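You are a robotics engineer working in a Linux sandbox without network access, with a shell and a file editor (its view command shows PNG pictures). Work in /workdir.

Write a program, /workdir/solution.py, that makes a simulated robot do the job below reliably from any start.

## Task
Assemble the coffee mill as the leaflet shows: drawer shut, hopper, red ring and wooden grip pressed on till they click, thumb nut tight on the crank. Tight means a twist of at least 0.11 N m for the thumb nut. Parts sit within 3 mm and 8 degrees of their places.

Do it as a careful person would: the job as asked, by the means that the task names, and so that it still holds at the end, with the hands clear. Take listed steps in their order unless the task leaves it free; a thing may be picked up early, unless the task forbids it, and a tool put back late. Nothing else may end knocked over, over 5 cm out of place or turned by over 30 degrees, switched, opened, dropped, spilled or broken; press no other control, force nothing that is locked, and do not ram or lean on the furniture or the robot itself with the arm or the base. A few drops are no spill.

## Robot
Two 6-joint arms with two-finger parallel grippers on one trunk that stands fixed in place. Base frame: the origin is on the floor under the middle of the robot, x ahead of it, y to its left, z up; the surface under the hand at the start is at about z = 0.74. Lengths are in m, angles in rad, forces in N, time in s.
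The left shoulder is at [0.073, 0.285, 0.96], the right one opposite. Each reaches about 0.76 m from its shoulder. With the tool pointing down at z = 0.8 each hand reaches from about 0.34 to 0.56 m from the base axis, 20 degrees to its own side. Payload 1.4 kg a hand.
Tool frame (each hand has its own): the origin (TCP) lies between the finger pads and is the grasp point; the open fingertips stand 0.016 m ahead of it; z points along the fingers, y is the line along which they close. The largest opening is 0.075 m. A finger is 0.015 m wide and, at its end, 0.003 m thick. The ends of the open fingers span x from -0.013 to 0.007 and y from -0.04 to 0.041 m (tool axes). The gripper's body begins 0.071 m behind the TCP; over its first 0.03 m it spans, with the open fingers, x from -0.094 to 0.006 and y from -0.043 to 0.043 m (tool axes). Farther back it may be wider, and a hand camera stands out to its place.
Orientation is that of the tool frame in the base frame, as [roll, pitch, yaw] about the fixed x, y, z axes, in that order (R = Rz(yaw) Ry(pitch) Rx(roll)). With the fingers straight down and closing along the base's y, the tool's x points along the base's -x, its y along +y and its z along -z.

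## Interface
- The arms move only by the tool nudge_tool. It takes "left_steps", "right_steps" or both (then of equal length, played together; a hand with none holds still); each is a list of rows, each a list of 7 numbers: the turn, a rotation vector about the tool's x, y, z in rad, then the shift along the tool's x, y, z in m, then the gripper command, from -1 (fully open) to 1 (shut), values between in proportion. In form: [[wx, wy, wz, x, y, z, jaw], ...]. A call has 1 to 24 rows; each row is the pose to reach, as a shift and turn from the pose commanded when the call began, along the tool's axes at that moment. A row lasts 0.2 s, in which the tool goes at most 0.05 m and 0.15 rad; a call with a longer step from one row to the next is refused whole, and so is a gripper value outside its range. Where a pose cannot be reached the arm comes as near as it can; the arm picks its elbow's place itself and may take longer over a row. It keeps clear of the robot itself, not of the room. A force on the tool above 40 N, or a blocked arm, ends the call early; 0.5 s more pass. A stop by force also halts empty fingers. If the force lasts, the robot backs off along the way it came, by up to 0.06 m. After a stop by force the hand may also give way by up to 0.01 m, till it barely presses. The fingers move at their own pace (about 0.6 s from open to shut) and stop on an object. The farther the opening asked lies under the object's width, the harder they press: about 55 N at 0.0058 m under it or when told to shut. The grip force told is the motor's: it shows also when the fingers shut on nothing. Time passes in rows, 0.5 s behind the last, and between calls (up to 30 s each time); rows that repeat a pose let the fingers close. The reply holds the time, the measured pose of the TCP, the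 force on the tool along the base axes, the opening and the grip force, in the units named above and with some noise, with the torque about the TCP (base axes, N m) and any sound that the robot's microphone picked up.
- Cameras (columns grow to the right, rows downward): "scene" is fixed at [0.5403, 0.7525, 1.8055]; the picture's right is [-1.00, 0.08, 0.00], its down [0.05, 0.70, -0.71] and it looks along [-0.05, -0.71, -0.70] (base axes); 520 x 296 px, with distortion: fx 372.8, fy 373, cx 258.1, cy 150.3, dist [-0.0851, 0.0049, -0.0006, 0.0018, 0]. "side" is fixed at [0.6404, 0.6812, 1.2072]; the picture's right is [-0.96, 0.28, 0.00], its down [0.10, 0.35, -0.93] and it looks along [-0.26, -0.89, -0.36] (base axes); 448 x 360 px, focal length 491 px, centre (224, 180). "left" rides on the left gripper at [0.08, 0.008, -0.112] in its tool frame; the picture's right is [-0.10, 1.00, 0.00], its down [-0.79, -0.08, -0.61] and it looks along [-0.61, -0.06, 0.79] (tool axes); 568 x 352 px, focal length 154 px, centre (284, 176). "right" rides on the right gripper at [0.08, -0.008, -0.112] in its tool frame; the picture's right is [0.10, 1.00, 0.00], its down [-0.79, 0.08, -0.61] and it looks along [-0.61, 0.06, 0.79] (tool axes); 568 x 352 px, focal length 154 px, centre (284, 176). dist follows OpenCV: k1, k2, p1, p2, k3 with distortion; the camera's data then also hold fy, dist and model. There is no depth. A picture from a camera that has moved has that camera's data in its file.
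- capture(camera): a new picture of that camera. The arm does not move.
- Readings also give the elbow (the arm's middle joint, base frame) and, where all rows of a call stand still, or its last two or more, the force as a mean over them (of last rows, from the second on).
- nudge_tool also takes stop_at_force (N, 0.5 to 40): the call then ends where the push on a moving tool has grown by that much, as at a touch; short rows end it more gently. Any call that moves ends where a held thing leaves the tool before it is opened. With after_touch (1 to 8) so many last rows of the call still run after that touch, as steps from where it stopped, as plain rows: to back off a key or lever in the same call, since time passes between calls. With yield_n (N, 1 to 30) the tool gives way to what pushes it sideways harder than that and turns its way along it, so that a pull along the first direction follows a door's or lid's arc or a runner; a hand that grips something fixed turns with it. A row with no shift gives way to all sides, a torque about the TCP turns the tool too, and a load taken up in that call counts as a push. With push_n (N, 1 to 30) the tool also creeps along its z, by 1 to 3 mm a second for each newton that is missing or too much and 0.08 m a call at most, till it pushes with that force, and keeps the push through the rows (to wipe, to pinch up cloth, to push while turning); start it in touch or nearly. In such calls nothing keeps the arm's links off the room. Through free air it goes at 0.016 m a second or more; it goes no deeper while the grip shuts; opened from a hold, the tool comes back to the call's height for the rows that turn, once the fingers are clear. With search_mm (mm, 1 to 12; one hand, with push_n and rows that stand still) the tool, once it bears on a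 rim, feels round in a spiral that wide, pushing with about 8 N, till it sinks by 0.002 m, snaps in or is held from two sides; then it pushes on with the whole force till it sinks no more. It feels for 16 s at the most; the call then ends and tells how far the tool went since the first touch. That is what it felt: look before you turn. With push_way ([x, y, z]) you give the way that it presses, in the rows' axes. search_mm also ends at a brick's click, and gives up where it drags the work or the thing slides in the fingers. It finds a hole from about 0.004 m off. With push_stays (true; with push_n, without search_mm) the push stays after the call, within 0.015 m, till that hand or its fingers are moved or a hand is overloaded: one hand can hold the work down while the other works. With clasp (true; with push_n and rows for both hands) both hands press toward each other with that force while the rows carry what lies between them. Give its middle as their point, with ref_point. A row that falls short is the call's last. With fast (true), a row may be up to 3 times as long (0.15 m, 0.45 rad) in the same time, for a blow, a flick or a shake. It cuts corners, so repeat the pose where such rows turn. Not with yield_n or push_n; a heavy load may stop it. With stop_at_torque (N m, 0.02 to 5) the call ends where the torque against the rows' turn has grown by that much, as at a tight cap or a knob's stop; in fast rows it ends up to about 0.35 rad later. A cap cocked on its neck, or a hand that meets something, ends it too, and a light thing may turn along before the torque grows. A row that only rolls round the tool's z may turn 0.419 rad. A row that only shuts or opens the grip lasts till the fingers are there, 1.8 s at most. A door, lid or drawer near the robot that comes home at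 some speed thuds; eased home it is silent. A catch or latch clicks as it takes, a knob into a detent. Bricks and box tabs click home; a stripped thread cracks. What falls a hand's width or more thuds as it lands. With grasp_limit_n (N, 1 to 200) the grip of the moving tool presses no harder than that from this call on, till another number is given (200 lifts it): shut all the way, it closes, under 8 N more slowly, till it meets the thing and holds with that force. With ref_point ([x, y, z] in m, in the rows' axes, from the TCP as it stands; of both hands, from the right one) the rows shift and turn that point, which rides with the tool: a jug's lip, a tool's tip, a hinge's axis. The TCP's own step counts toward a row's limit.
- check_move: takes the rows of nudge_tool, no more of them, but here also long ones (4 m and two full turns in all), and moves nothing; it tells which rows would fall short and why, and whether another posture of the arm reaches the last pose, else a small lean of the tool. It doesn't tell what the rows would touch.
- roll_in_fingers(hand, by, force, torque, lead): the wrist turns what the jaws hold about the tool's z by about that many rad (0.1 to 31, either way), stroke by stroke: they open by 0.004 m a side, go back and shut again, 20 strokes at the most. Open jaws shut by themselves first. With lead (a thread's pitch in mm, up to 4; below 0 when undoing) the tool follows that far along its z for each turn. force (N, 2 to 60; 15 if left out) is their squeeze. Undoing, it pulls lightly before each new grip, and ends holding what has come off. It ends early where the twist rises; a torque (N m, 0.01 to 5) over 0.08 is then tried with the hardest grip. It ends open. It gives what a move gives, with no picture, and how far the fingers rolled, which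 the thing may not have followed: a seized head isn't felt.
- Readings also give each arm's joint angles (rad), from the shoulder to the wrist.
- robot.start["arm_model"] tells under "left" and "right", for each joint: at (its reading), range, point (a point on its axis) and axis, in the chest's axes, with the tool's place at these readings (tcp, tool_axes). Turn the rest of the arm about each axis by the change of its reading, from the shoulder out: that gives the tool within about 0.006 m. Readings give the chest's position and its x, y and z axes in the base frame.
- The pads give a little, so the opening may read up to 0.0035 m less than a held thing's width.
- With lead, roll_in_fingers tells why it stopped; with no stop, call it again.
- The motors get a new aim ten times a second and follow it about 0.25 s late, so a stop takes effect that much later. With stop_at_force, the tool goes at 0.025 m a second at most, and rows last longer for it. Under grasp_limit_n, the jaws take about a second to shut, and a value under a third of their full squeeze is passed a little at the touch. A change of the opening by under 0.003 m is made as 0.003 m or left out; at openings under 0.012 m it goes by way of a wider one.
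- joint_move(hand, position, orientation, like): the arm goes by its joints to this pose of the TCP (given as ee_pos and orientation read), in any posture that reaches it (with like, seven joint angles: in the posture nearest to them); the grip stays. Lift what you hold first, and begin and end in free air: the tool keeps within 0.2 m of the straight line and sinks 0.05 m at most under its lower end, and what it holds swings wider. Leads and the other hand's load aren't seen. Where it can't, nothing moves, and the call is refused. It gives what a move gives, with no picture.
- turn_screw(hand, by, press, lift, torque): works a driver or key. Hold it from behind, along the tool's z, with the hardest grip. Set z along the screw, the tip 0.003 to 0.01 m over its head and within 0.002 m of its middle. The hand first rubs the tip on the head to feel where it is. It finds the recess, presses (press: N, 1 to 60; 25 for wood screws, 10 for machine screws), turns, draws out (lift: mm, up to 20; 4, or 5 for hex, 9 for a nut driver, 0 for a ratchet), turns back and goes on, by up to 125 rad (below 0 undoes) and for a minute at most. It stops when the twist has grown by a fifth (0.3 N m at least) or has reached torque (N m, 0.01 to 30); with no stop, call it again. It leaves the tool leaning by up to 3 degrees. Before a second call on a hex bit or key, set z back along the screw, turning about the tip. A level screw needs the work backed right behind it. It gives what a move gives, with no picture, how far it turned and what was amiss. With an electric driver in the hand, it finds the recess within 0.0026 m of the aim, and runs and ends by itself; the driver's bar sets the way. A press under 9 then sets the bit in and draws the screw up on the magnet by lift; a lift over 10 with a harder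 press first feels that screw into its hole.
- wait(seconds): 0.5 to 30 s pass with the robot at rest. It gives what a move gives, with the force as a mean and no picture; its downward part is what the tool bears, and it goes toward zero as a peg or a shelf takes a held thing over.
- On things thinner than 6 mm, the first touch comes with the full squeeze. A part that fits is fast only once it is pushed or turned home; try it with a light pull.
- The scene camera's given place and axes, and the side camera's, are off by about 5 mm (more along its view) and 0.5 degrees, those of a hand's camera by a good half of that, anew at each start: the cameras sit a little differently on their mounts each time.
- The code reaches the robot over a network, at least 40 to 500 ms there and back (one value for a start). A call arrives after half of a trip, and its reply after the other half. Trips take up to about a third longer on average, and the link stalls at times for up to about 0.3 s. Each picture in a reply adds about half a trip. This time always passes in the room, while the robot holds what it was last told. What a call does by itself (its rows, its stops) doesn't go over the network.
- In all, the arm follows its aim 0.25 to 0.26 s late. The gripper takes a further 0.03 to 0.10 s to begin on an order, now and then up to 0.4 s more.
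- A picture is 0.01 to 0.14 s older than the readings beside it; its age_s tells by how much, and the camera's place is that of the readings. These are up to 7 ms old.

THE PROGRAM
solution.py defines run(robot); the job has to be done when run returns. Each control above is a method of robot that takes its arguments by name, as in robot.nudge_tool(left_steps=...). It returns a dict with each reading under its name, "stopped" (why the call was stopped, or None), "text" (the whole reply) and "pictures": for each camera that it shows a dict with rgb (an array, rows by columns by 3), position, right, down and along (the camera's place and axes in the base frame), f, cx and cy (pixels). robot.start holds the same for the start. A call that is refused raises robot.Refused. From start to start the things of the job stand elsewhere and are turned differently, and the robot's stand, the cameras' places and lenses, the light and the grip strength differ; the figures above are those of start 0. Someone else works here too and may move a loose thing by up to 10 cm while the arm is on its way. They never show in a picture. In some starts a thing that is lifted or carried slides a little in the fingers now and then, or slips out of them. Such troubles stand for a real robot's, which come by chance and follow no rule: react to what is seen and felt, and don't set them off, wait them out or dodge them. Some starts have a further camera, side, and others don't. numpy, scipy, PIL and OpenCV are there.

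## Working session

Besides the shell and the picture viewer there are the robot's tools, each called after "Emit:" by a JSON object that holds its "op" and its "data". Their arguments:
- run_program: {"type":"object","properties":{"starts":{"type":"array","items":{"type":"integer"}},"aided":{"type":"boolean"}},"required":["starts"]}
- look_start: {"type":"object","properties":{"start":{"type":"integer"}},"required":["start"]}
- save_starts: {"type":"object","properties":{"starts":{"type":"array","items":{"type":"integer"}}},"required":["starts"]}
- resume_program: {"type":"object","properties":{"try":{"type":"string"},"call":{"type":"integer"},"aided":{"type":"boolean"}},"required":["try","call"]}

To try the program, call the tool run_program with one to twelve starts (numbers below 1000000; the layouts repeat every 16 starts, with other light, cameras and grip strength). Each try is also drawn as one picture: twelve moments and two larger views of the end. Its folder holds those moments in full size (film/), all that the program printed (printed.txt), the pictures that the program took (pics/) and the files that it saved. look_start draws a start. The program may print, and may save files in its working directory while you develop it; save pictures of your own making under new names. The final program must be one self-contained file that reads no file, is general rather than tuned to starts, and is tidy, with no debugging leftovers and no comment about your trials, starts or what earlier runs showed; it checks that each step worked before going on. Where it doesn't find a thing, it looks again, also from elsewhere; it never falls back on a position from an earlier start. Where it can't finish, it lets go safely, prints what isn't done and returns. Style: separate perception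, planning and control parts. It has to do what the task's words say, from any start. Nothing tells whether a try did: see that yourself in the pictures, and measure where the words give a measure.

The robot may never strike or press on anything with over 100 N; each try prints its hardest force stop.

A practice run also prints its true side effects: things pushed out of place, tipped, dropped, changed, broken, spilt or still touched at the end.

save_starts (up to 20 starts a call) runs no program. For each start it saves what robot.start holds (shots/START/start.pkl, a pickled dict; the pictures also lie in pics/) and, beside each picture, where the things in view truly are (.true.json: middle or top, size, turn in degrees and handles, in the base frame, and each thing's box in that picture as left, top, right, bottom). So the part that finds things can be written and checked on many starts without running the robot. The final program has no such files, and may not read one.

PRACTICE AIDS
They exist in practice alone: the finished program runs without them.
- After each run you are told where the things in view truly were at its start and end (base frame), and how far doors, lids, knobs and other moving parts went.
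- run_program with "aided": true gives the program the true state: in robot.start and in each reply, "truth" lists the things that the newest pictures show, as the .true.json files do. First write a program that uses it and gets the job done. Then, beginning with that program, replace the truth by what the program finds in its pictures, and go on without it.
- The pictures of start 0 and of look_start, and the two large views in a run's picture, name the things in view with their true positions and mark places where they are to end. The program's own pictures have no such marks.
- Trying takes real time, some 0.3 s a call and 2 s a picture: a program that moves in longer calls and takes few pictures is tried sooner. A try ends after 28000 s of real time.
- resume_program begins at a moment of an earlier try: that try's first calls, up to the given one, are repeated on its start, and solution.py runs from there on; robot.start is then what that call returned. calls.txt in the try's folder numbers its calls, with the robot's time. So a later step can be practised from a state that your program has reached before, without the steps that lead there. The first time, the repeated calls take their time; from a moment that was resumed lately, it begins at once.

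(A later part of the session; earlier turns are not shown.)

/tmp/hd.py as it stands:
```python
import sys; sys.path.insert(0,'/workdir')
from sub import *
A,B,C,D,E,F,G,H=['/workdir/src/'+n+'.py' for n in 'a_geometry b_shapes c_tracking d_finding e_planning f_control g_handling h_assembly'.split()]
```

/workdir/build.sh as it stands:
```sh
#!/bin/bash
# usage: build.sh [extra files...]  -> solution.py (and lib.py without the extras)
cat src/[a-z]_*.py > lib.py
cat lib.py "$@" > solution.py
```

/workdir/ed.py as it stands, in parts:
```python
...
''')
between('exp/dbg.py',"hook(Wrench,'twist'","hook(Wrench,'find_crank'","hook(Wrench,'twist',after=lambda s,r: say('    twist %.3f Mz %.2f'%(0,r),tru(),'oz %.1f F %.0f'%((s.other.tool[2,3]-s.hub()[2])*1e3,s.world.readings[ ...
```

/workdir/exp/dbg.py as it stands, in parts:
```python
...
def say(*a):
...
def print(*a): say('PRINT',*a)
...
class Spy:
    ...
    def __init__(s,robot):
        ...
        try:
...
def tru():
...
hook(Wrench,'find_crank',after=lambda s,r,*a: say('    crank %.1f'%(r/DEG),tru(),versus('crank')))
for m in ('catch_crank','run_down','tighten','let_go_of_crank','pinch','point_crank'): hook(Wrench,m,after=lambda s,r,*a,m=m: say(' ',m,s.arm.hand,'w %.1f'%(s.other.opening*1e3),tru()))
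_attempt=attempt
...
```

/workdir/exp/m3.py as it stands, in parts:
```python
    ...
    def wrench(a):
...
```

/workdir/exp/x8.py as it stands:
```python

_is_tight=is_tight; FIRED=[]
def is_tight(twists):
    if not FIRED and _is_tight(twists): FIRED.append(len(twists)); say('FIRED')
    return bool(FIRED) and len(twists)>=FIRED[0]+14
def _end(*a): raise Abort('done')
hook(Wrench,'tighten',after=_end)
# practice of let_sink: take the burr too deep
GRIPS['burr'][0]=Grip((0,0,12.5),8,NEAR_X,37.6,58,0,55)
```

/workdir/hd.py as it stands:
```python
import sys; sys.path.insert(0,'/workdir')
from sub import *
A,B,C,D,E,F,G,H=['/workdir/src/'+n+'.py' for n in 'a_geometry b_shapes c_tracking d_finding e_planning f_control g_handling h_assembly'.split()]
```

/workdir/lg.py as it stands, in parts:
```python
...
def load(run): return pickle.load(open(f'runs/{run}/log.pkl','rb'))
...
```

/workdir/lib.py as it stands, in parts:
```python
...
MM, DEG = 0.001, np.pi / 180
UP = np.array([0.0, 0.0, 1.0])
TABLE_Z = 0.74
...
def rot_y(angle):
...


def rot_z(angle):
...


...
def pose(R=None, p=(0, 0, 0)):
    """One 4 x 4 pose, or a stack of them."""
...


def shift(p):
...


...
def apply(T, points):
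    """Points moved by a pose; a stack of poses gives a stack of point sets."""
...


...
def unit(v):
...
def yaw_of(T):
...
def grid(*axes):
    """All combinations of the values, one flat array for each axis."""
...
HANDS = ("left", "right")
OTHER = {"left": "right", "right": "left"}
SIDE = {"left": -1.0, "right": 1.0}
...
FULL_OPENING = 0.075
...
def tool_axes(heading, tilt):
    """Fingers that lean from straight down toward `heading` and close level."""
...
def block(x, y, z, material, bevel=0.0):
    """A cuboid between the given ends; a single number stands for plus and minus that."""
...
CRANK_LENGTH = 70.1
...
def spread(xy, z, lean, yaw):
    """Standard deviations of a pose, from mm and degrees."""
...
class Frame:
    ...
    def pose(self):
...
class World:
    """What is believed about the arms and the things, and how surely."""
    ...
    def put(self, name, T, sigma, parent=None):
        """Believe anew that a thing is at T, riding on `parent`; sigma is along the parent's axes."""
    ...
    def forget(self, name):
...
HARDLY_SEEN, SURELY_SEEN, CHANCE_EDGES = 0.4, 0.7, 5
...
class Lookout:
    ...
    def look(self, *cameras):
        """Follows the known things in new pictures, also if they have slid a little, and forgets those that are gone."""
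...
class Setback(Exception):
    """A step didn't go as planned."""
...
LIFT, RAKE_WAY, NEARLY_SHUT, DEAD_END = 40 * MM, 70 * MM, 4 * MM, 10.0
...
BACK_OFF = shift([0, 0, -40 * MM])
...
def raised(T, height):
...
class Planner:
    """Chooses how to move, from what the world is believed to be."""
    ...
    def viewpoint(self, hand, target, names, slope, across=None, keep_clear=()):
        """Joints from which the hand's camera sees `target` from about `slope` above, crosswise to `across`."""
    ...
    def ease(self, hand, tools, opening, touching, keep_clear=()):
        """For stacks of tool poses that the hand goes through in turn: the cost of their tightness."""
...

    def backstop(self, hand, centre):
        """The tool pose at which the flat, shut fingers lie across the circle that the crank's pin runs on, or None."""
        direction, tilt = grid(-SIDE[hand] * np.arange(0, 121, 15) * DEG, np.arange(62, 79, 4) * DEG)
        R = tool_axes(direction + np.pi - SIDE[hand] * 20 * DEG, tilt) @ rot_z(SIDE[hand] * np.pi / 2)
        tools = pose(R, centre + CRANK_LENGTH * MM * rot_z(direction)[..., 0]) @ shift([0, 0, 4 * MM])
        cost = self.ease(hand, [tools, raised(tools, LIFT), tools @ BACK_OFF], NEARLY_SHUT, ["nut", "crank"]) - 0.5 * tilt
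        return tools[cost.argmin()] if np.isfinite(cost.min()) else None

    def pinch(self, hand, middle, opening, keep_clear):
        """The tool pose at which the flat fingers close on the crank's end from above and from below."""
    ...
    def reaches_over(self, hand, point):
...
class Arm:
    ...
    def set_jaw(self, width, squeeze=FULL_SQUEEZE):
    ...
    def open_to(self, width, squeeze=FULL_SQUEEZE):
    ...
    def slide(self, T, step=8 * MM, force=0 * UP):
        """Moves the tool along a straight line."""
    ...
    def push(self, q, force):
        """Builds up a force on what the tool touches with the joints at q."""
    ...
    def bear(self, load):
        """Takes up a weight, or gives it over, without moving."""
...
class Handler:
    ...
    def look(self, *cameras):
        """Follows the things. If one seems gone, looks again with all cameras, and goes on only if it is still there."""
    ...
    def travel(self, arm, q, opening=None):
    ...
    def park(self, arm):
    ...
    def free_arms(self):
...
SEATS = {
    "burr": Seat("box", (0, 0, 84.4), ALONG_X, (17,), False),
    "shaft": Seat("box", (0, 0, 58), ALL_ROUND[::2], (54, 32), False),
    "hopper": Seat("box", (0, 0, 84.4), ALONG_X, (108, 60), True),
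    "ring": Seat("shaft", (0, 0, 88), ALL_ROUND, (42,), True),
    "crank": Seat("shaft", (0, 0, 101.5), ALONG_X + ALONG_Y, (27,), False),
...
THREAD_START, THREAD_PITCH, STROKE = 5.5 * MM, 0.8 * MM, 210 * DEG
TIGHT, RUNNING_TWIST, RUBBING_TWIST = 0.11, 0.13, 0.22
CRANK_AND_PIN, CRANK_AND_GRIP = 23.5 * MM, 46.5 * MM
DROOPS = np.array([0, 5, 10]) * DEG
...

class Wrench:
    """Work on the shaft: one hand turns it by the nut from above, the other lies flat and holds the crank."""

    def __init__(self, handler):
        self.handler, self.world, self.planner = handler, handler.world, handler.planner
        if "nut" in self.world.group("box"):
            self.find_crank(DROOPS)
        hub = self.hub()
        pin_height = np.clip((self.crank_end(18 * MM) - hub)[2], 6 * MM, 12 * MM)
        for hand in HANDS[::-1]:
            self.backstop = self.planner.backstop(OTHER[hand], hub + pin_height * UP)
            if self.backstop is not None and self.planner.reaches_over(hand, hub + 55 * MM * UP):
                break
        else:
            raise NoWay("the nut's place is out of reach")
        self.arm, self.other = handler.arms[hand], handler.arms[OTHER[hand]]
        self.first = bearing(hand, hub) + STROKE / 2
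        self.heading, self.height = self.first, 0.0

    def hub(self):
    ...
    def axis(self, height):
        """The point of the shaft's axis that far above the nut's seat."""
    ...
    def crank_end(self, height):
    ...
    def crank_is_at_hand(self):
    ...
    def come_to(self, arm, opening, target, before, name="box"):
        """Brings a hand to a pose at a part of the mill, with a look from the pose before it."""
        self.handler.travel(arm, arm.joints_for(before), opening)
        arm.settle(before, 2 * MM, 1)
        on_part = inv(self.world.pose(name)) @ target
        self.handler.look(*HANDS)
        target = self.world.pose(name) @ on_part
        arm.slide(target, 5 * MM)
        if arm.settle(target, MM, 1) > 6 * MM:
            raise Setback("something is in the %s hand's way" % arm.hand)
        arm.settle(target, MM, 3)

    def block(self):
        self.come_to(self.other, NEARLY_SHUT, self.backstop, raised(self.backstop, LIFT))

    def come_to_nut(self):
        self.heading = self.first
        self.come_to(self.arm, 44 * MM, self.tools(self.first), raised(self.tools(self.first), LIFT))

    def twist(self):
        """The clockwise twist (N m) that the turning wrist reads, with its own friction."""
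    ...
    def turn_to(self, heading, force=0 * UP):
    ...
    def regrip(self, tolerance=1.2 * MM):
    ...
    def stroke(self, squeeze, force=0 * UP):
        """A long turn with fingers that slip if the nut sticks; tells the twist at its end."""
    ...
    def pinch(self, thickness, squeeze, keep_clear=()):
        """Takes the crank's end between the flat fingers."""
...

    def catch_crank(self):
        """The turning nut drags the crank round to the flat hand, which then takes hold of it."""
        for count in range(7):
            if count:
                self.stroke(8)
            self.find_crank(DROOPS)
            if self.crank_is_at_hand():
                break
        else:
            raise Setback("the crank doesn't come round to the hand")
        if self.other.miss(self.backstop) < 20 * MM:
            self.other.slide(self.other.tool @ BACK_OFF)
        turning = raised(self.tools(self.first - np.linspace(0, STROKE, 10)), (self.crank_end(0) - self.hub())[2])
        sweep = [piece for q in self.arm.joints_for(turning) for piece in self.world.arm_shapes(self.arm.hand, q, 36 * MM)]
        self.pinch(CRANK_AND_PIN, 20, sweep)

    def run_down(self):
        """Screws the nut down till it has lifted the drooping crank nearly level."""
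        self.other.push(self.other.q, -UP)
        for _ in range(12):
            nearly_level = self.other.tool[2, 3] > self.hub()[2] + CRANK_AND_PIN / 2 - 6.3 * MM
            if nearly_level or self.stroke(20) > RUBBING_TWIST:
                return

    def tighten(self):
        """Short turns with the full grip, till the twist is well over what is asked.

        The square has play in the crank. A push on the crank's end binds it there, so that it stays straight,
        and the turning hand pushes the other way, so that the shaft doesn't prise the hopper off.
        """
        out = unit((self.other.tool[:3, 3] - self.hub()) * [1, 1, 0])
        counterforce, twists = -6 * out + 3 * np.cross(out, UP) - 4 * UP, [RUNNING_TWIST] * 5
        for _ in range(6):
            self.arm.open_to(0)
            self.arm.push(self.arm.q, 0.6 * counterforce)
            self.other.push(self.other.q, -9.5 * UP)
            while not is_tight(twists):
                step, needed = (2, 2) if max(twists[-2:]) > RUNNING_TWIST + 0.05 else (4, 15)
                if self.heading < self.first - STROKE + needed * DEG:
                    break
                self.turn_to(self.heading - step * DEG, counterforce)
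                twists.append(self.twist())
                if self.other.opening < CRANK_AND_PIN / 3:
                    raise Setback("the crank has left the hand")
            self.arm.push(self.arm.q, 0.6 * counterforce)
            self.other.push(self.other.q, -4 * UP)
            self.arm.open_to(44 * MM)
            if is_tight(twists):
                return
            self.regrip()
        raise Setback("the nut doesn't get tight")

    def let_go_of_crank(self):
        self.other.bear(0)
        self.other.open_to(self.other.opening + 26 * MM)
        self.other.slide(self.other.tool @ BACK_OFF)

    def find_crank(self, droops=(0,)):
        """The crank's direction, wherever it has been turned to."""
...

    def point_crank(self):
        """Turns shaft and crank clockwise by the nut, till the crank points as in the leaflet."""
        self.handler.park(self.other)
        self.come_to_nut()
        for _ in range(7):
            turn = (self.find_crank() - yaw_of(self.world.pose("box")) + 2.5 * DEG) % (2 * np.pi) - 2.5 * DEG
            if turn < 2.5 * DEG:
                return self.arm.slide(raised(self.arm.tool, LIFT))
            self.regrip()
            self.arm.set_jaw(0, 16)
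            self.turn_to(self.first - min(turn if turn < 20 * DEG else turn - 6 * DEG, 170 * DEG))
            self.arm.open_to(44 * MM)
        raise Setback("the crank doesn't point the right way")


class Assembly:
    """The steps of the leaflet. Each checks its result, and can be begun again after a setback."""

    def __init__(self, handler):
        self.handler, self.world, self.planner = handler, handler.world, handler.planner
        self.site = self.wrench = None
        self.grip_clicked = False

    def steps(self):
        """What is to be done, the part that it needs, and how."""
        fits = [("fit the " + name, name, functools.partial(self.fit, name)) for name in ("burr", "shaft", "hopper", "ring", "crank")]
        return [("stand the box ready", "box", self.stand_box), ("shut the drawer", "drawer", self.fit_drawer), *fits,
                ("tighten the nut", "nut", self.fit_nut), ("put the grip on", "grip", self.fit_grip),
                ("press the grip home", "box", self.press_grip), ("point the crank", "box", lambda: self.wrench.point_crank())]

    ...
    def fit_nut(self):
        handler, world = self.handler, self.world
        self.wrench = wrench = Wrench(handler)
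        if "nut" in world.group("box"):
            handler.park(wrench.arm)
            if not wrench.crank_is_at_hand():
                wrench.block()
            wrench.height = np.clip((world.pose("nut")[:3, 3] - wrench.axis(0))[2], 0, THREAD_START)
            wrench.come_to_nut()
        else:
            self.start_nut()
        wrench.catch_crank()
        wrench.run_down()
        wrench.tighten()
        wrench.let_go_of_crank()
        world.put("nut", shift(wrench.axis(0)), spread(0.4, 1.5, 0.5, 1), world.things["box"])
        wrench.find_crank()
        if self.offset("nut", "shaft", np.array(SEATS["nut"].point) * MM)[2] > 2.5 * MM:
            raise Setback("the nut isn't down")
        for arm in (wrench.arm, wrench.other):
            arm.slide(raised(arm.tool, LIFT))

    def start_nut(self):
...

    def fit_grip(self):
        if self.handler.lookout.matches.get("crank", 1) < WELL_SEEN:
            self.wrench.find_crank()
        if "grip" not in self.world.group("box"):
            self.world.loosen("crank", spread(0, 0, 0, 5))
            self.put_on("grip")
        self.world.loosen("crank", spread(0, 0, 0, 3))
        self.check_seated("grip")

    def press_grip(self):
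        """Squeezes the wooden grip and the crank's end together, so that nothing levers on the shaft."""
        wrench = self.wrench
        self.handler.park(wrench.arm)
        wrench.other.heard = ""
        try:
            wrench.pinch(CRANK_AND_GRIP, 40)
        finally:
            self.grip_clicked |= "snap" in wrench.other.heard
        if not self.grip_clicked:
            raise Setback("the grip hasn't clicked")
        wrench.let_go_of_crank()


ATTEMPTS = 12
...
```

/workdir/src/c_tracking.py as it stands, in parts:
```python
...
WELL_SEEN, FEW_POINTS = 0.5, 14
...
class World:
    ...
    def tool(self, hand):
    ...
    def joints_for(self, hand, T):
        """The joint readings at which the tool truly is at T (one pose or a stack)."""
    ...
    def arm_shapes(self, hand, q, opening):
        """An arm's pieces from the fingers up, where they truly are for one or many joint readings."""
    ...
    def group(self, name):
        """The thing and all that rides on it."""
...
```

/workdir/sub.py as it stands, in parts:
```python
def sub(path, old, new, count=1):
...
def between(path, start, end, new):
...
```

```bash
cd /workdir && grep "SEATED crank" -A0 runs/039_start42/out.txt | cut -c1-120; grep "PICK crank" runs/039_start42/out.txt | cut -c1-130; ./build.sh; cat > t35.py <<'E'
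import pickle
from lib import *
st=pickle.load(open('shots/0/start.pkl','rb')); w=World(st); P=Planner(w)
for x,y,yaw in ((.3,0,164),(.3,.075,135),(.3,-.05,60),(.32,.025,180),(.32,-.025,134),(.34,0,45)):
    B=pose(rot_z(yaw*DEG),[x,y,TABLE_Z]); w.put('box',B,spread(1,1,1,1))
    for n in ('burr','shaft','hopper'): w.put(n,B@shift(np.array(SEATS[n].point)*MM),spread(1,1,1,1),w.things['box'])
    hub=apply(w.pose('shaft'),np.array(SEATS['crank'].point)*MM)
    for hand in HANDS:
        direction, tilt = grid(-SIDE[hand] * np.arange(0, 151, 7.5) * DEG, np.arange(62, 79, 4) * DEG)
        R = tool_axes(direction + np.pi - SIDE[hand] * 20 * DEG, tilt) @ rot_z(SIDE[hand] * np.pi / 2)
        tools = pose(R, hub+9*MM*UP + CRANK_LENGTH * MM * rot_z(direction)[..., 0]) @ shift([0, 0, 4 * MM])
        cost = P.ease(hand, [tools, raised(tools, LIFT), tools @ BACK_OFF], NEARLY_SHUT, ["nut", "crank"]) - 0.5 * tilt
        ok=np.isfinite(cost); pin=[]
        for a in np.unique(direction):
            C=pose(rot_z(a)@rot_y(8*DEG),hub); w.put('crank',C,spread(1,1,1,1),w.things['box'])
            try: P.pinch(hand,apply(C,[CRANK_LENGTH*MM,0,.012]),.052,()); pin.append(round(a/DEG))
            except NoWay: pass
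        w.forget('crank')
        print(x,y,hand,'other reaches over',P.reaches_over(OTHER[hand],hub+.055*UP),'backstop',(np.array([direction[ok].min(),direction[ok].max(),direction[cost.argmin()]])/DEG).round() if ok.any() else None,'pinch',pin[:1],pin[-1:])
E
python t35.py
```

```text
335 SEATED crank e-t [-2.   1.8 -0. ] yaw 0 tilt 9/9 foot 148 match 0.98 [ -0.3   0.1 160.5]
295 PICK crank right cost 0.2 tilt 12 width 11 from [ 304.5 -260.6] goal [302.7   3.1 899. ] yaw 74
0.3 0 left other reaches over True backstop [45. 90. 75.] pinch [0] [150]
0.3 0 right other reaches over True backstop [-90. -45. -75.] pinch [-150] [0]
0.3 0.075 left other reaches over False backstop [52. 90. 60.] pinch [0] [150]
0.3 0.075 right other reaches over True backstop [-90. -38. -75.] pinch [-150] [0]
0.3 -0.05 left other reaches over True backstop [45. 90. 75.] pinch [0] [150]
0.3 -0.05 right other reaches over False backstop [-90. -52. -82.] pinch [-150] [0]
0.32 0.025 left other reaches over False backstop [52. 90. 82.] pinch [0] [150]
0.32 0.025 right other reaches over True backstop [-90. -45. -82.] pinch [-150] [0]
0.32 -0.025 left other reaches over True backstop [45. 90. 82.] pinch [0] [150]
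0.32 -0.025 right other reaches over False backstop [-90. -52. -82.] pinch [-150] [0]
0.34 0 left other reaches over False backstop [52. 98. 82.] pinch [0] [150]
0.34 0 right other reaches over False backstop [-98. -52. -82.] pinch [-150] [0]
```

```bash
cd /workdir && python - <<'E'
from hd import *
between(H,'    def tighten(self):','    def let_go_of_crank(self):','''    def lean(self, force):
        """Bears down on the crank's end, toward the shaft's foot, so that the shaft doesn't prise the hopper off."""
        way = self.world.pose("shaft")[:3, 3] - self.other.tool[:3, 3]
        self.other.push(self.other.q, force * way / -way[2])

    def tighten(self):
        """Short turns with the full grip. The square has play in the crank; leaning binds it, so that it stays straight."""
        out = unit((self.other.tool[:3, 3] - self.hub()) * [1, 1, 0])
        counterforce, twists = 3 * np.cross(out, UP) - 4 * UP, [RUNNING_TWIST] * 5
        for _ in range(6):
            self.arm.open_to(0)
            self.lean(9.5)
            while not is_tight(twists):
                step, needed = (2, 2) if max(twists[-2:]) > RUNNING_TWIST + 0.05 else (4, 15)
                if self.heading < self.first - STROKE + needed * DEG:
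                    break
                self.turn_to(self.heading - step * DEG, counterforce)
                twists.append(self.twist())
                if self.other.opening < CRANK_AND_PIN / 3:
                    raise Setback("the crank has left the hand")
            self.arm.bear(0)
            self.lean(4)
            self.arm.open_to(44 * MM)
            if is_tight(twists):
                return
            self.regrip()
        raise Setback("the nut doesn't get tight")

''')
between(H,'def is_tight(twists):','class Wrench:','''def is_tight(twists):
    """Whether the wrist's readings have leapt by well over the twist asked, or lie that far over mere rubbing."""
    leap = np.mean(twists[-2:]) - np.mean(twists[-5:-3])
    excess = np.array(twists[-10:]) - RUBBING_TWIST
    return leap > 1.5 * TIGHT or excess[-3:].mean() > 1.2 * TIGHT or excess.mean() > 0.7 * TIGHT


''')
sub(H,'''    def __init__(self, handler):
        self.handler, self.world, self.planner = handler, handler.world, handler.planner
        if "nut" in self.world.group("box"):
            self.find_crank(DROOPS)
''','''    def __init__(self, handler, crank_disturbed):
        self.handler, self.world, self.planner = handler, handler.world, handler.planner
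        if crank_disturbed:
            self.look_for_crank()
''')
sub(H,'''        self.heading, self.height = self.first, 0.0
''','''        self.heading, self.height, self.has_crank = self.first, 0.0, False
''')
sub(H,'''    def block(self):
        self.come_to(self.other, NEARLY_SHUT, self.backstop, raised(self.backstop, LIFT))
''','''    def block(self):
        """Lays the flat hand across the crank's way, or takes hold of the crank if it is there already."""
        if self.crank_is_at_hand():
            return self.take_crank()
        self.come_to(self.other, NEARLY_SHUT, self.backstop, raised(self.backstop, LIFT))
''')
between(H,'    def catch_crank(self):','    def run_down(self):','''    def take_crank(self):
        turning = raised(self.tools(self.first - np.linspace(0, STROKE, 10)), (self.crank_end(0) - self.hub())[2])
        sweep = [piece for q in self.arm.joints_for(turning) for piece in self.world.arm_shapes(self.arm.hand, q, 36 * MM)]
        self.pinch(CRANK_AND_PIN, 20, sweep)
        self.has_crank = True

    def catch_crank(self):
        """The turning nut drags the crank round to the flat hand, which then takes hold of it."""
        for _ in range(7):
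            self.find_crank(DROOPS)
            if self.crank_is_at_hand():
                self.other.slide(self.other.tool @ BACK_OFF)
                return self.take_crank()
            self.stroke(8)
        raise Setback("the crank doesn't come round to the hand")

''')
between(H,'    def point_crank(self):','class Assembly:','''    def look_for_crank(self):
        """Finds the crank from a fresh viewpoint."""
        handler = self.handler
        arm = self.planner.random.choice(handler.free_arms())
        handler.park(handler.arms[OTHER[arm.hand]])
        handler.travel(arm, self.planner.viewpoint(arm.hand, self.hub(), self.world.group("box"), 0.7), FULL_OPENING)
        self.find_crank(DROOPS)

    def turn_crank(self, direction):
        """Turns shaft and crank clockwise by the nut, till the crank points that way."""
        self.handler.park(self.other)
        self.come_to_nut()
        for _ in range(7):
            turn = (self.find_crank() - direction() + 2.5 * DEG) % (2 * np.pi) - 2.5 * DEG
            if turn < 2.5 * DEG:
                return self.arm.slide(raised(self.arm.tool, LIFT))
            self.regrip()
            self.arm.set_jaw(0, 16)
            self.turn_to(self.first - min(turn if turn < 20 * DEG else turn - 6 * DEG, 170 * DEG))
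            self.arm.open_to(44 * MM)
        raise Setback("the crank doesn't point the right way")


''')
sub(H,'''("point the crank", "box", lambda: self.wrench.point_crank())]''','''("point the crank", "box", self.point_crank)]''')
sub(H,'''        self.wrench = wrench = Wrench(handler)
''','''        self.wrench = wrench = Wrench(handler, self.wrench is not None)
''')
sub(H,'''            if not wrench.crank_is_at_hand():
                wrench.block()
            wrench.height = np.clip((world.pose("nut")[:3, 3] - wrench.axis(0))[2], 0, THREAD_START)
''','''            wrench.height = np.clip((world.pose("nut")[:3, 3] - wrench.axis(0))[2], 0, THREAD_START)
            wrench.block()
''')
sub(H,'''        wrench.catch_crank()
        wrench.run_down()''','''        if not wrench.has_crank:
            wrench.catch_crank()
        wrench.run_down()''')
sub(H,'''        if self.handler.lookout.matches.get("crank", 1) < WELL_SEEN:
            self.wrench.find_crank()
        if "grip" not in''','''        self.keep_track_of_crank()
        if "grip" not in''')
sub(H,'''    def fit_grip(self):''','''    def keep_track_of_crank(self):
        if self.handler.lookout.matches.get("crank", 1) < WELL_SEEN:
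            self.wrench.look_for_crank()

    def fit_grip(self):''')
sub(H,'''        wrench = self.wrench
        self.handler.park(wrench.arm)
''','''        wrench = self.wrench
        self.keep_track_of_crank()
        if not wrench.crank_is_at_hand():
            wrench.turn_crank(lambda: np.arctan2(*(wrench.backstop[:3, 3] - wrench.hub())[1::-1]))
        self.handler.park(wrench.arm)
''')
sub(H,'''        wrench.let_go_of_crank()


ATTEMPTS''','''        wrench.let_go_of_crank()

    def point_crank(self):
        """The leaflet shows the crank along the box's x."""
        self.wrench.turn_crank(lambda: yaw_of(self.world.pose("box")))


ATTEMPTS''')
s=open('exp/dbg.py').read().replace("'pinch','point_crank')","'pinch','turn_crank','take_crank','look_for_crank')").replace("say(' ',m,s.arm.hand,'w %.1f'%(s.other.opening*1e3),tru())","say(' ',m,*((s.arm.hand,'w %.1f'%(s.other.opening*1e3)) if hasattr(s,'arm') else ()),tru())")
open('exp/dbg.py','w').write(s)
s=open('s.sh').read().replace('point_crank','turn_crank\\|look_for'); open('s.sh','w').write(s)
open('exp/x8.py','w').write('''

_is_tight=is_tight; FIRED=[]
def is_tight(twists):
    if not FIRED and _is_tight(twists): FIRED.append(len(twists)); say('FIRED')
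    return bool(FIRED) and len(twists)>=FIRED[0]+8
''')
E
./build.sh exp/dbg.py exp/x8.py && (timeout 280 python dry.py 10 & timeout 280 python dry.py 6; wait; for n in 6 10; do grep "PRINT\|Error\|_crank\|FIRED" v/dry$n.txt | cut -c1-100| tr '\n' ';'; echo; done); grep -n "matches" src/c_tracking.py src/d_finding.py
```

```text
200   take_crank left w 23.5 ;200   catch_crank left w 23.5 ;206 FIRED;220   let_go_of_crank left w 49.5 ;247   let_go_of_crank left w 72.5 ;252   turn_crank left w 72.5 ;253 PRINT The mill is assembled.;
164   take_crank right w 23.5 ;177 FIRED;191   let_go_of_crank right w 49.5 ;218   let_go_of_crank right w 72.5 ;224   turn_crank right w 72.5 ;226 PRINT The mill is assembled.;
src/c_tracking.py:444:        names, saved, matches = self.known | set(HANDS), self.save(), {}
src/c_tracking.py:446:            matches.update(self.fit(views, names))
src/c_tracking.py:447:            missing = {name for name in names if matches.get(name, 1) < WELL_SEEN}
src/c_tracking.py:454:        return matches
src/d_finding.py:263:        self.matches = {}
src/d_finding.py:272:        self.matches = world.follow(views)
src/d_finding.py:274:            if self.matches.get(name, 1) < SURELY_SEEN and (world.holder(name) or name in world.loose()):
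src/d_finding.py:278:                loosened, matches = world.save(), world.follow(views)
src/d_finding.py:279:                if matches.get(name, 0) > max(self.matches[name] + 0.12, 0.6):
src/d_finding.py:280:                    before, self.matches = loosened, matches
src/d_finding.py:284:            if self.matches.get(name, 1) < HARDLY_SEEN and self.is_gone(name, views):
src/d_finding.py:302:        return self.matches[name] < 0.2 or find.score < 0.25 or norm(find.pose[:3, 3] - place[:3, 3]) > 6 * MM
src/d_finding.py:318:        now, matches = self.world.readings, {}
src/d_finding.py:322:                matches.setdefault(name, []).append(match)
src/d_finding.py:324:        return {name: np.median(values) for name, values in matches.items()}
```

```bash
cd /workdir && grep -n "_SEEN.*=" src/*.py | head -3; grep -h " look " runs/03[689]_*/out.txt | sed 's/.*look//; s/^ left right//; s/^ right left//; s/^ left//; s/^ right//' | tr -s ' ' '\n' | paste - - 2>/dev/null | awk '{n[$1]++} END{for(k in n) printf "%s %d; ",k,n[k]}'; echo; grep -B1 -A1 " look .*crank" runs/03[68]_*/out.txt | cut -c6-90 | head -20
```

```text
src/c_tracking.py:180:WELL_SEEN, FEW_POINTS = 0.5, 14
src/d_finding.py:252:HARDLY_SEEN, SURELY_SEEN, CHANCE_EDGES = 0.4, 0.7, 5
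0.01 1; 0.10 1; stand 11; 0.21 1; 0.12 1; 0.40 1; 0.13 1; shaft 4; nut 4; hopper 11; 0.32 2; 0.05 2; 0.41 2; 0.14 1; 0.50 5; 0.24 1; 0.06 1; 0.33 2; 0.42 5; 0.51 3; 0.25 1; 0.16 1; 0.52 6; 0.34 2; ring 3; 0.43 3; box 4; 0.44 1; 0.08 1; 0.53 1; 0.35 5; 0.36 1; 0.45 1; 0.18 1; 0.54 2; crank 8; 0.19 2; drawer 10; 0.55 3; 0.46 3; 0.38 2; 0.47 3; 0.48 3; 0.39 2; grip 4; 0.49 1; 
036_start29/out.txt-400 PICK nut right cost 1.0 tilt 0 width 23 from [505.8 -66.3] go
036_start29/out.txt:405   look right drawer 0.35 crank 0.52
036_start29/out.txt-408   look right drawer 0.39
```

```bash
cd /workdir && python - <<'E'
from hd import *
sub(H,'''        self.handler.look(*HANDS)
        target = self.world.pose(name) @ on_part
''','''        self.handler.look(*HANDS)
        if self.handler.lookout.matches.get("crank", 1) < HARDLY_SEEN:
            raise Setback("the crank has turned away")
        target = self.world.pose(name) @ on_part
''')
sub(H,'''        self.wrench.turn_crank(lambda: yaw_of''','''        self.keep_track_of_crank()
        self.wrench.turn_crank(lambda: yaw_of''')
E
./build.sh exp/dbg.py exp/x8.py && python -c "import solution"
```

```text
(no output)
```

Emit:
{"op": "run_program", "data": {"starts": [42,40,47,46,48,49,50,51,52,53], "aided": true}}

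```text
start 42: the program ran to its end; ended at 1345 s after 627 calls; force stops 0; side effects: none; picture: runs/040_start42/film.png
truly, at the start (base frame, m): mill box middle [0.56, -0.125, 0.788], turned -154.0 degrees; grounds drawer middle [0.548, 0.047, 0.762], turned -102.0 degrees; ring burr middle [0.454, 0.274, 0.75], turned 26.0 degrees; burr shaft middle [0.571, 0.18, 0.807], turned -56.0 degrees; crank middle [0.321, -0.292, 0.752], turned -64.0 degrees; bean hopper middle [0.367, -0.149, 0.77], turned -149.0 degrees; grind ring middle [0.427, -0.292, 0.747], turned -83.0 degrees; thumb nut middle [0.493, -0.253, 0.749], turned 135.0 degrees; wooden grip middle [0.598, -0.326, 0.758], turned 41.0 degrees; shaft block middle [0.571, 0.18, 0.751], turned -56.0 degrees
truly, at the end (base frame, m): mill box middle [0.305, 0.002, 0.788], turned 164.0 degrees; grounds drawer middle [0.31, 0.022, 0.772], turned 164.0 degrees; ring burr middle [0.305, 0.002, 0.834], turned -16.0 degrees; burr shaft middle [0.305, 0.002, 0.86], turned -17.0 degrees; crank middle [0.272, 0.011, 0.912], turned 164.0 degrees; bean hopper middle [0.305, 0.002, 0.855], turned 164.0 degrees; grind ring middle [0.304, 0.002, 0.893], turned 65.0 degrees; thumb nut middle [0.304, 0.002, 0.92], turned 8.0 degrees; wooden grip middle [0.237, 0.021, 0.928], turned -156.0 degrees; shaft block middle [0.571, 0.18, 0.751], turned -56.0 degrees

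start 40: the program ran to its end; ended at 1384 s after 690 calls; force stops 0; side effects: none; picture: runs/040_start40/film.png
truly, at the start (base frame, m): mill box middle [0.637, 0.136, 0.788], turned 117.0 degrees; grounds drawer middle [0.378, 0.17, 0.762], turned -179.0 degrees; ring burr middle [0.417, 0.397, 0.75], turned -132.0 degrees; burr shaft middle [0.67, 0.292, 0.807], turned -82.0 degrees; crank middle [0.379, -0.004, 0.752], turned 103.0 degrees; bean hopper middle [0.515, -0.042, 0.77], turned -45.0 degrees; grind ring middle [0.509, 0.159, 0.747], turned 137.0 degrees; thumb nut middle [0.609, -0.173, 0.749], turned -37.0 degrees; wooden grip middle [0.391, -0.12, 0.758], turned 161.0 degrees
truly, at the end (base frame, m): mill box middle [0.301, -0.002, 0.788], turned 120.0 degrees; grounds drawer middle [0.319, 0.008, 0.772], turned 120.0 degrees; ring burr middle [0.301, -0.003, 0.834], turned 119.0 degrees; burr shaft middle [0.301, -0.001, 0.86], turned -74.0 degrees; crank middle [0.283, 0.029, 0.912], turned 121.0 degrees; bean hopper middle [0.301, -0.002, 0.855], turned -60.0 degrees; grind ring middle [0.301, -0.001, 0.893], turned -177.0 degrees; thumb nut middle [0.301, -0.001, 0.92], turned 165.0 degrees; wooden grip middle [0.265, 0.06, 0.927], turned -109.0 degrees; shaft block middle [0.665, 0.292, 0.751], turned -82.0 degrees

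start 47: the program ran to its end; ended at 1484 s after 725 calls; force stops 0; side effects: none; picture: runs/040_start47/film.png
truly, at the start (base frame, m): mill box middle [0.603, -0.235, 0.788], turned -147.0 degrees; grounds drawer middle [0.463, -0.074, 0.762], turned -53.0 degrees; ring burr middle [0.688, -0.012, 0.75], turned -86.0 degrees; burr shaft middle [0.745, -0.158, 0.807], turned -166.0 degrees; crank middle [0.447, -0.521, 0.752], turned 153.0 degrees; bean hopper middle [0.431, -0.291, 0.77], turned -158.0 degrees; grind ring middle [0.351, -0.154, 0.747], turned -19.0 degrees; thumb nut middle [0.388, -0.393, 0.749], turned -16.0 degrees; wooden grip middle [0.563, -0.357, 0.758], turned 13.0 degrees
truly, at the end (base frame, m): mill box middle [0.297, -0.024, 0.788], turned 165.0 degrees; grounds drawer middle [0.301, -0.004, 0.772], turned 165.0 degrees; ring burr middle [0.297, -0.024, 0.834], turned -15.0 degrees; burr shaft middle [0.296, -0.024, 0.86], turned -105.0 degrees; crank middle [0.263, -0.016, 0.912], turned 166.0 degrees; bean hopper middle [0.297, -0.024, 0.855], turned 165.0 degrees; grind ring middle [0.296, -0.024, 0.893], turned 14.0 degrees; thumb nut middle [0.296, -0.024, 0.92], turned 121.0 degrees; wooden grip middle [0.228, -0.007, 0.927], turned 179.0 degrees

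start 46: the program ran to its end; ended at 1444 s after 654 calls; force stops 0; side effects: none; picture: runs/040_start46/film.png
truly, at the start (base frame, m): mill box middle [0.596, -0.013, 0.788], turned -180.0 degrees; grounds drawer middle [0.491, 0.134, 0.762], turned 5.0 degrees; ring burr middle [0.401, 0.303, 0.75], turned 146.0 degrees; burr shaft middle [0.62, 0.284, 0.807], turned -125.0 degrees; crank middle [0.475, -0.27, 0.752], turned -152.0 degrees; bean hopper middle [0.601, -0.246, 0.77], turned -24.0 degrees; grind ring middle [0.371, 0.029, 0.747], turned -140.0 degrees; thumb nut middle [0.362, -0.15, 0.749], turned 11.0 degrees; wooden grip middle [0.45, 0.035, 0.758], turned -107.0 degrees; shaft block middle [0.62, 0.284, 0.751], turned -125.0 degrees
truly, at the end (base frame, m): mill box middle [0.304, -0.006, 0.788], turned 150.0 degrees; grounds drawer middle [0.314, 0.012, 0.772], turned 150.0 degrees; ring burr middle [0.304, -0.006, 0.834], turned 149.0 degrees; burr shaft middle [0.303, -0.006, 0.86], turned 148.0 degrees; crank middle [0.273, 0.011, 0.912], turned 150.0 degrees; bean hopper middle [0.304, -0.006, 0.855], turned -30.0 degrees; grind ring middle [0.303, -0.005, 0.893], turned -170.0 degrees; thumb nut middle [0.303, -0.005, 0.92], turned 44.0 degrees; wooden grip middle [0.243, 0.03, 0.928], turned 87.0 degrees; shaft block middle [0.619, 0.286, 0.751], turned -125.0 degrees

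start 48: the program ran to its end; ended at 1353 s after 635 calls; force stops 0; side effects: none; picture: runs/040_start48/film.png
truly, at the start (base frame, m): mill box middle [0.486, -0.109, 0.788], turned -149.0 degrees; grounds drawer middle [0.597, -0.206, 0.762], turned -35.0 degrees; ring burr middle [0.668, 0.031, 0.75], turned -127.0 degrees; burr shaft middle [0.693, -0.119, 0.807], turned -164.0 degrees; crank middle [0.291, -0.205, 0.752], turned 149.0 degrees; bean hopper middle [0.396, -0.322, 0.77], turned -96.0 degrees; grind ring middle [0.39, -0.604, 0.747], turned -175.0 degrees; thumb nut middle [0.426, -0.441, 0.749], turned 17.0 degrees; wooden grip middle [0.379, -0.536, 0.758], turned -66.0 degrees; leaflet middle [0.648, -0.492, 0.873], turned -128.0 degrees
truly, at the end (base frame, m): mill box middle [0.311, -0.022, 0.788], turned 165.0 degrees; grounds drawer middle [0.317, -0.002, 0.772], turned 165.0 degrees; ring burr middle [0.312, -0.022, 0.834], turned 164.0 degrees; burr shaft middle [0.311, -0.021, 0.86], turned 150.0 degrees; crank middle [0.277, -0.012, 0.912], turned 164.0 degrees; bean hopper middle [0.311, -0.022, 0.855], turned 165.0 degrees; grind ring middle [0.311, -0.021, 0.893], turned -150.0 degrees; thumb nut middle [0.31, -0.021, 0.92], turned 96.0 degrees; wooden grip middle [0.243, -0.002, 0.927], turned 128.0 degrees; leaflet middle [0.648, -0.492, 0.873], turned -128.0 degrees

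start 49: the program ran to its end; ended at 1799 s after 882 calls; force stops 0; side effects: none; picture: runs/040_start49/film.png
truly, at the start (base frame, m): mill box middle [0.549, 0.094, 0.788], turned 108.0 degrees; grounds drawer middle [0.624, 0.373, 0.762], turned -154.0 degrees; ring burr middle [0.397, 0.391, 0.75], turned -4.0 degrees; burr shaft middle [0.503, 0.229, 0.807], turned -124.0 degrees; crank middle [0.545, -0.169, 0.752], turned -102.0 degrees; bean hopper middle [0.399, 0.238, 0.77], turned -175.0 degrees; grind ring middle [0.682, 0.218, 0.747], turned -58.0 degrees; thumb nut middle [0.497, -0.124, 0.749], turned 78.0 degrees; wooden grip middle [0.367, 0.121, 0.758], turned 4.0 degrees; shaft block middle [0.503, 0.229, 0.751], turned -124.0 degrees
truly, at the end (base frame, m): mill box middle [0.301, 0.003, 0.788], turned 45.0 degrees; grounds drawer middle [0.316, -0.011, 0.772], turned 45.0 degrees; ring burr middle [0.302, 0.003, 0.834], turned -135.0 degrees; burr shaft middle [0.302, 0.003, 0.86], turned 44.0 degrees; crank middle [0.325, 0.028, 0.912], turned 46.0 degrees; bean hopper middle [0.301, 0.003, 0.855], turned 45.0 degrees; grind ring middle [0.302, 0.003, 0.893], turned 104.0 degrees; thumb nut middle [0.302, 0.004, 0.919], turned 27.0 degrees; wooden grip middle [0.35, 0.054, 0.928], turned -54.0 degrees; shaft block middle [0.5, 0.231, 0.751], turned -124.0 degrees

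start 50: the program ran to its end; ended at 1355 s after 597 calls; force stops 0; side effects: none; picture: runs/040_start50/film.png
truly, at the start (base frame, m): mill box middle [0.567, -0.013, 0.788], turned -73.0 degrees; grounds drawer middle [0.462, 0.35, 0.762], turned 167.0 degrees; ring burr middle [0.41, 0.167, 0.75], turned -133.0 degrees; burr shaft middle [0.625, 0.359, 0.807], turned -61.0 degrees; crank middle [0.491, 0.127, 0.752], turned 116.0 degrees; bean hopper middle [0.526, -0.308, 0.77], turned 74.0 degrees; grind ring middle [0.516, 0.232, 0.747], turned -57.0 degrees; thumb nut middle [0.4, 0.024, 0.749], turned 174.0 degrees; wooden grip middle [0.348, 0.086, 0.758], turned -23.0 degrees; shaft block middle [0.625, 0.359, 0.751], turned -61.0 degrees
truly, at the end (base frame, m): mill box middle [0.296, -0.026, 0.788], turned 15.0 degrees; grounds drawer middle [0.302, -0.045, 0.772], turned 15.0 degrees; ring burr middle [0.296, -0.026, 0.834], turned -165.0 degrees; burr shaft middle [0.296, -0.026, 0.86], turned 91.0 degrees; crank middle [0.33, -0.017, 0.912], turned 15.0 degrees; bean hopper middle [0.296, -0.026, 0.855], turned 15.0 degrees; grind ring middle [0.296, -0.026, 0.893], turned 102.0 degrees; thumb nut middle [0.297, -0.026, 0.92], turned -143.0 degrees; wooden grip middle [0.364, -0.008, 0.927], turned -126.0 degrees; shaft block middle [0.621, 0.36, 0.751], turned -61.0 degrees

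start 51: the program ran to its end; ended at 1477 s after 718 calls; force stops 0; side effects: none; picture: runs/040_start51/film.png
truly, at the start (base frame, m): mill box middle [0.625, 0.231, 0.788], turned 75.0 degrees; grounds drawer middle [0.351, 0.198, 0.762], turned -172.0 degrees; ring burr middle [0.456, 0.451, 0.75], turned 19.0 degrees; burr shaft middle [0.583, 0.477, 0.807], turned -115.0 degrees; crank middle [0.377, 0.06, 0.752], turned 30.0 degrees; bean hopper middle [0.759, -0.063, 0.77], turned 65.0 degrees; grind ring middle [0.525, 0.369, 0.747], turned -7.0 degrees; thumb nut middle [0.537, -0.051, 0.749], turned -166.0 degrees; wooden grip middle [0.513, -0.191, 0.758], turned -34.0 degrees; shaft block middle [0.583, 0.477, 0.751], turned -115.0 degrees
truly, at the end (base frame, m): mill box middle [0.305, -0.056, 0.788], turned 45.0 degrees; grounds drawer middle [0.32, -0.07, 0.772], turned 45.0 degrees; ring burr middle [0.305, -0.056, 0.834], turned -135.0 degrees; burr shaft middle [0.306, -0.056, 0.86], turned -136.0 degrees; crank middle [0.329, -0.031, 0.912], turned 45.0 degrees; bean hopper middle [0.305, -0.056, 0.855], turned -135.0 degrees; grind ring middle [0.306, -0.056, 0.893], turned -24.0 degrees; thumb nut middle [0.306, -0.055, 0.919], turned 1.0 degrees; wooden grip middle [0.355, -0.006, 0.928], turned -20.0 degrees; shaft block middle [0.582, 0.476, 0.751], turned -115.0 degrees

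start 52: the program ran to its end; ended at 1769 s after 679 calls; force stops 0; side effects: none; picture: runs/040_start52/film.png
truly, at the start (base frame, m): mill box middle [0.53, -0.003, 0.788], turned -88.0 degrees; grounds drawer middle [0.447, 0.186, 0.762], turned 98.0 degrees; ring burr middle [0.46, 0.307, 0.75], turned -115.0 degrees; burr shaft middle [0.614, 0.134, 0.807], turned -106.0 degrees; crank middle [0.44, -0.232, 0.752], turned 106.0 degrees; bean hopper middle [0.577, -0.263, 0.77], turned 98.0 degrees; grind ring middle [0.354, -0.082, 0.747], turned 65.0 degrees; thumb nut middle [0.745, -0.33, 0.749], turned -114.0 degrees; wooden grip middle [0.417, 0.023, 0.758], turned 68.0 degrees; shaft block middle [0.614, 0.134, 0.751], turned -106.0 degrees
truly, at the end (base frame, m): mill box middle [0.307, 0.022, 0.788], turned 180.0 degrees; grounds drawer middle [0.307, 0.042, 0.772], turned 180.0 degrees; ring burr middle [0.307, 0.022, 0.834], turned 179.0 degrees; burr shaft middle [0.307, 0.022, 0.86], turned -164.0 degrees; crank middle [0.364, -0.188, 0.752], turned -146.0 degrees; bean hopper middle [0.307, 0.022, 0.855], turned 180.0 degrees; grind ring middle [0.307, 0.022, 0.893], turned 112.0 degrees; thumb nut middle [0.745, -0.33, 0.749], turned -114.0 degrees; wooden grip middle [0.417, 0.023, 0.758], turned 68.0 degrees; shaft block middle [0.613, 0.134, 0.751], turned -106.0 degrees

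start 53: the program ran to its end; ended at 1791 s after 843 calls; force stops 0; side effects: none; picture: runs/040_start53/film.png
truly, at the start (base frame, m): mill box middle [0.532, 0.043, 0.788], turned -91.0 degrees; grounds drawer middle [0.517, 0.198, 0.762], turned -86.0 degrees; ring burr middle [0.33, -0.008, 0.75], turned 116.0 degrees; burr shaft middle [0.527, 0.306, 0.807], turned -102.0 degrees; crank middle [0.523, -0.221, 0.752], turned 78.0 degrees; bean hopper middle [0.628, -0.089, 0.77], turned 97.0 degrees; grind ring middle [0.642, 0.105, 0.747], turned 147.0 degrees; thumb nut middle [0.38, -0.208, 0.749], turned -2.0 degrees; wooden grip middle [0.415, -0.097, 0.758], turned 103.0 degrees; shaft block middle [0.527, 0.306, 0.751], turned -102.0 degrees
truly, at the end (base frame, m): mill box middle [0.298, -0.004, 0.788], turned 165.0 degrees; grounds drawer middle [0.304, 0.016, 0.772], turned 165.0 degrees; ring burr middle [0.299, -0.004, 0.834], turned 164.0 degrees; burr shaft middle [0.298, -0.004, 0.86], turned -17.0 degrees; crank middle [0.264, 0.005, 0.912], turned 165.0 degrees; bean hopper middle [0.298, -0.004, 0.855], turned 165.0 degrees; grind ring middle [0.297, -0.004, 0.893], turned -121.0 degrees; thumb nut middle [0.297, -0.004, 0.92], turned -70.0 degrees; wooden grip middle [0.23, 0.014, 0.927], turned -152.0 degrees; shaft block middle [0.523, 0.307, 0.751], turned -102.0 degrees
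```

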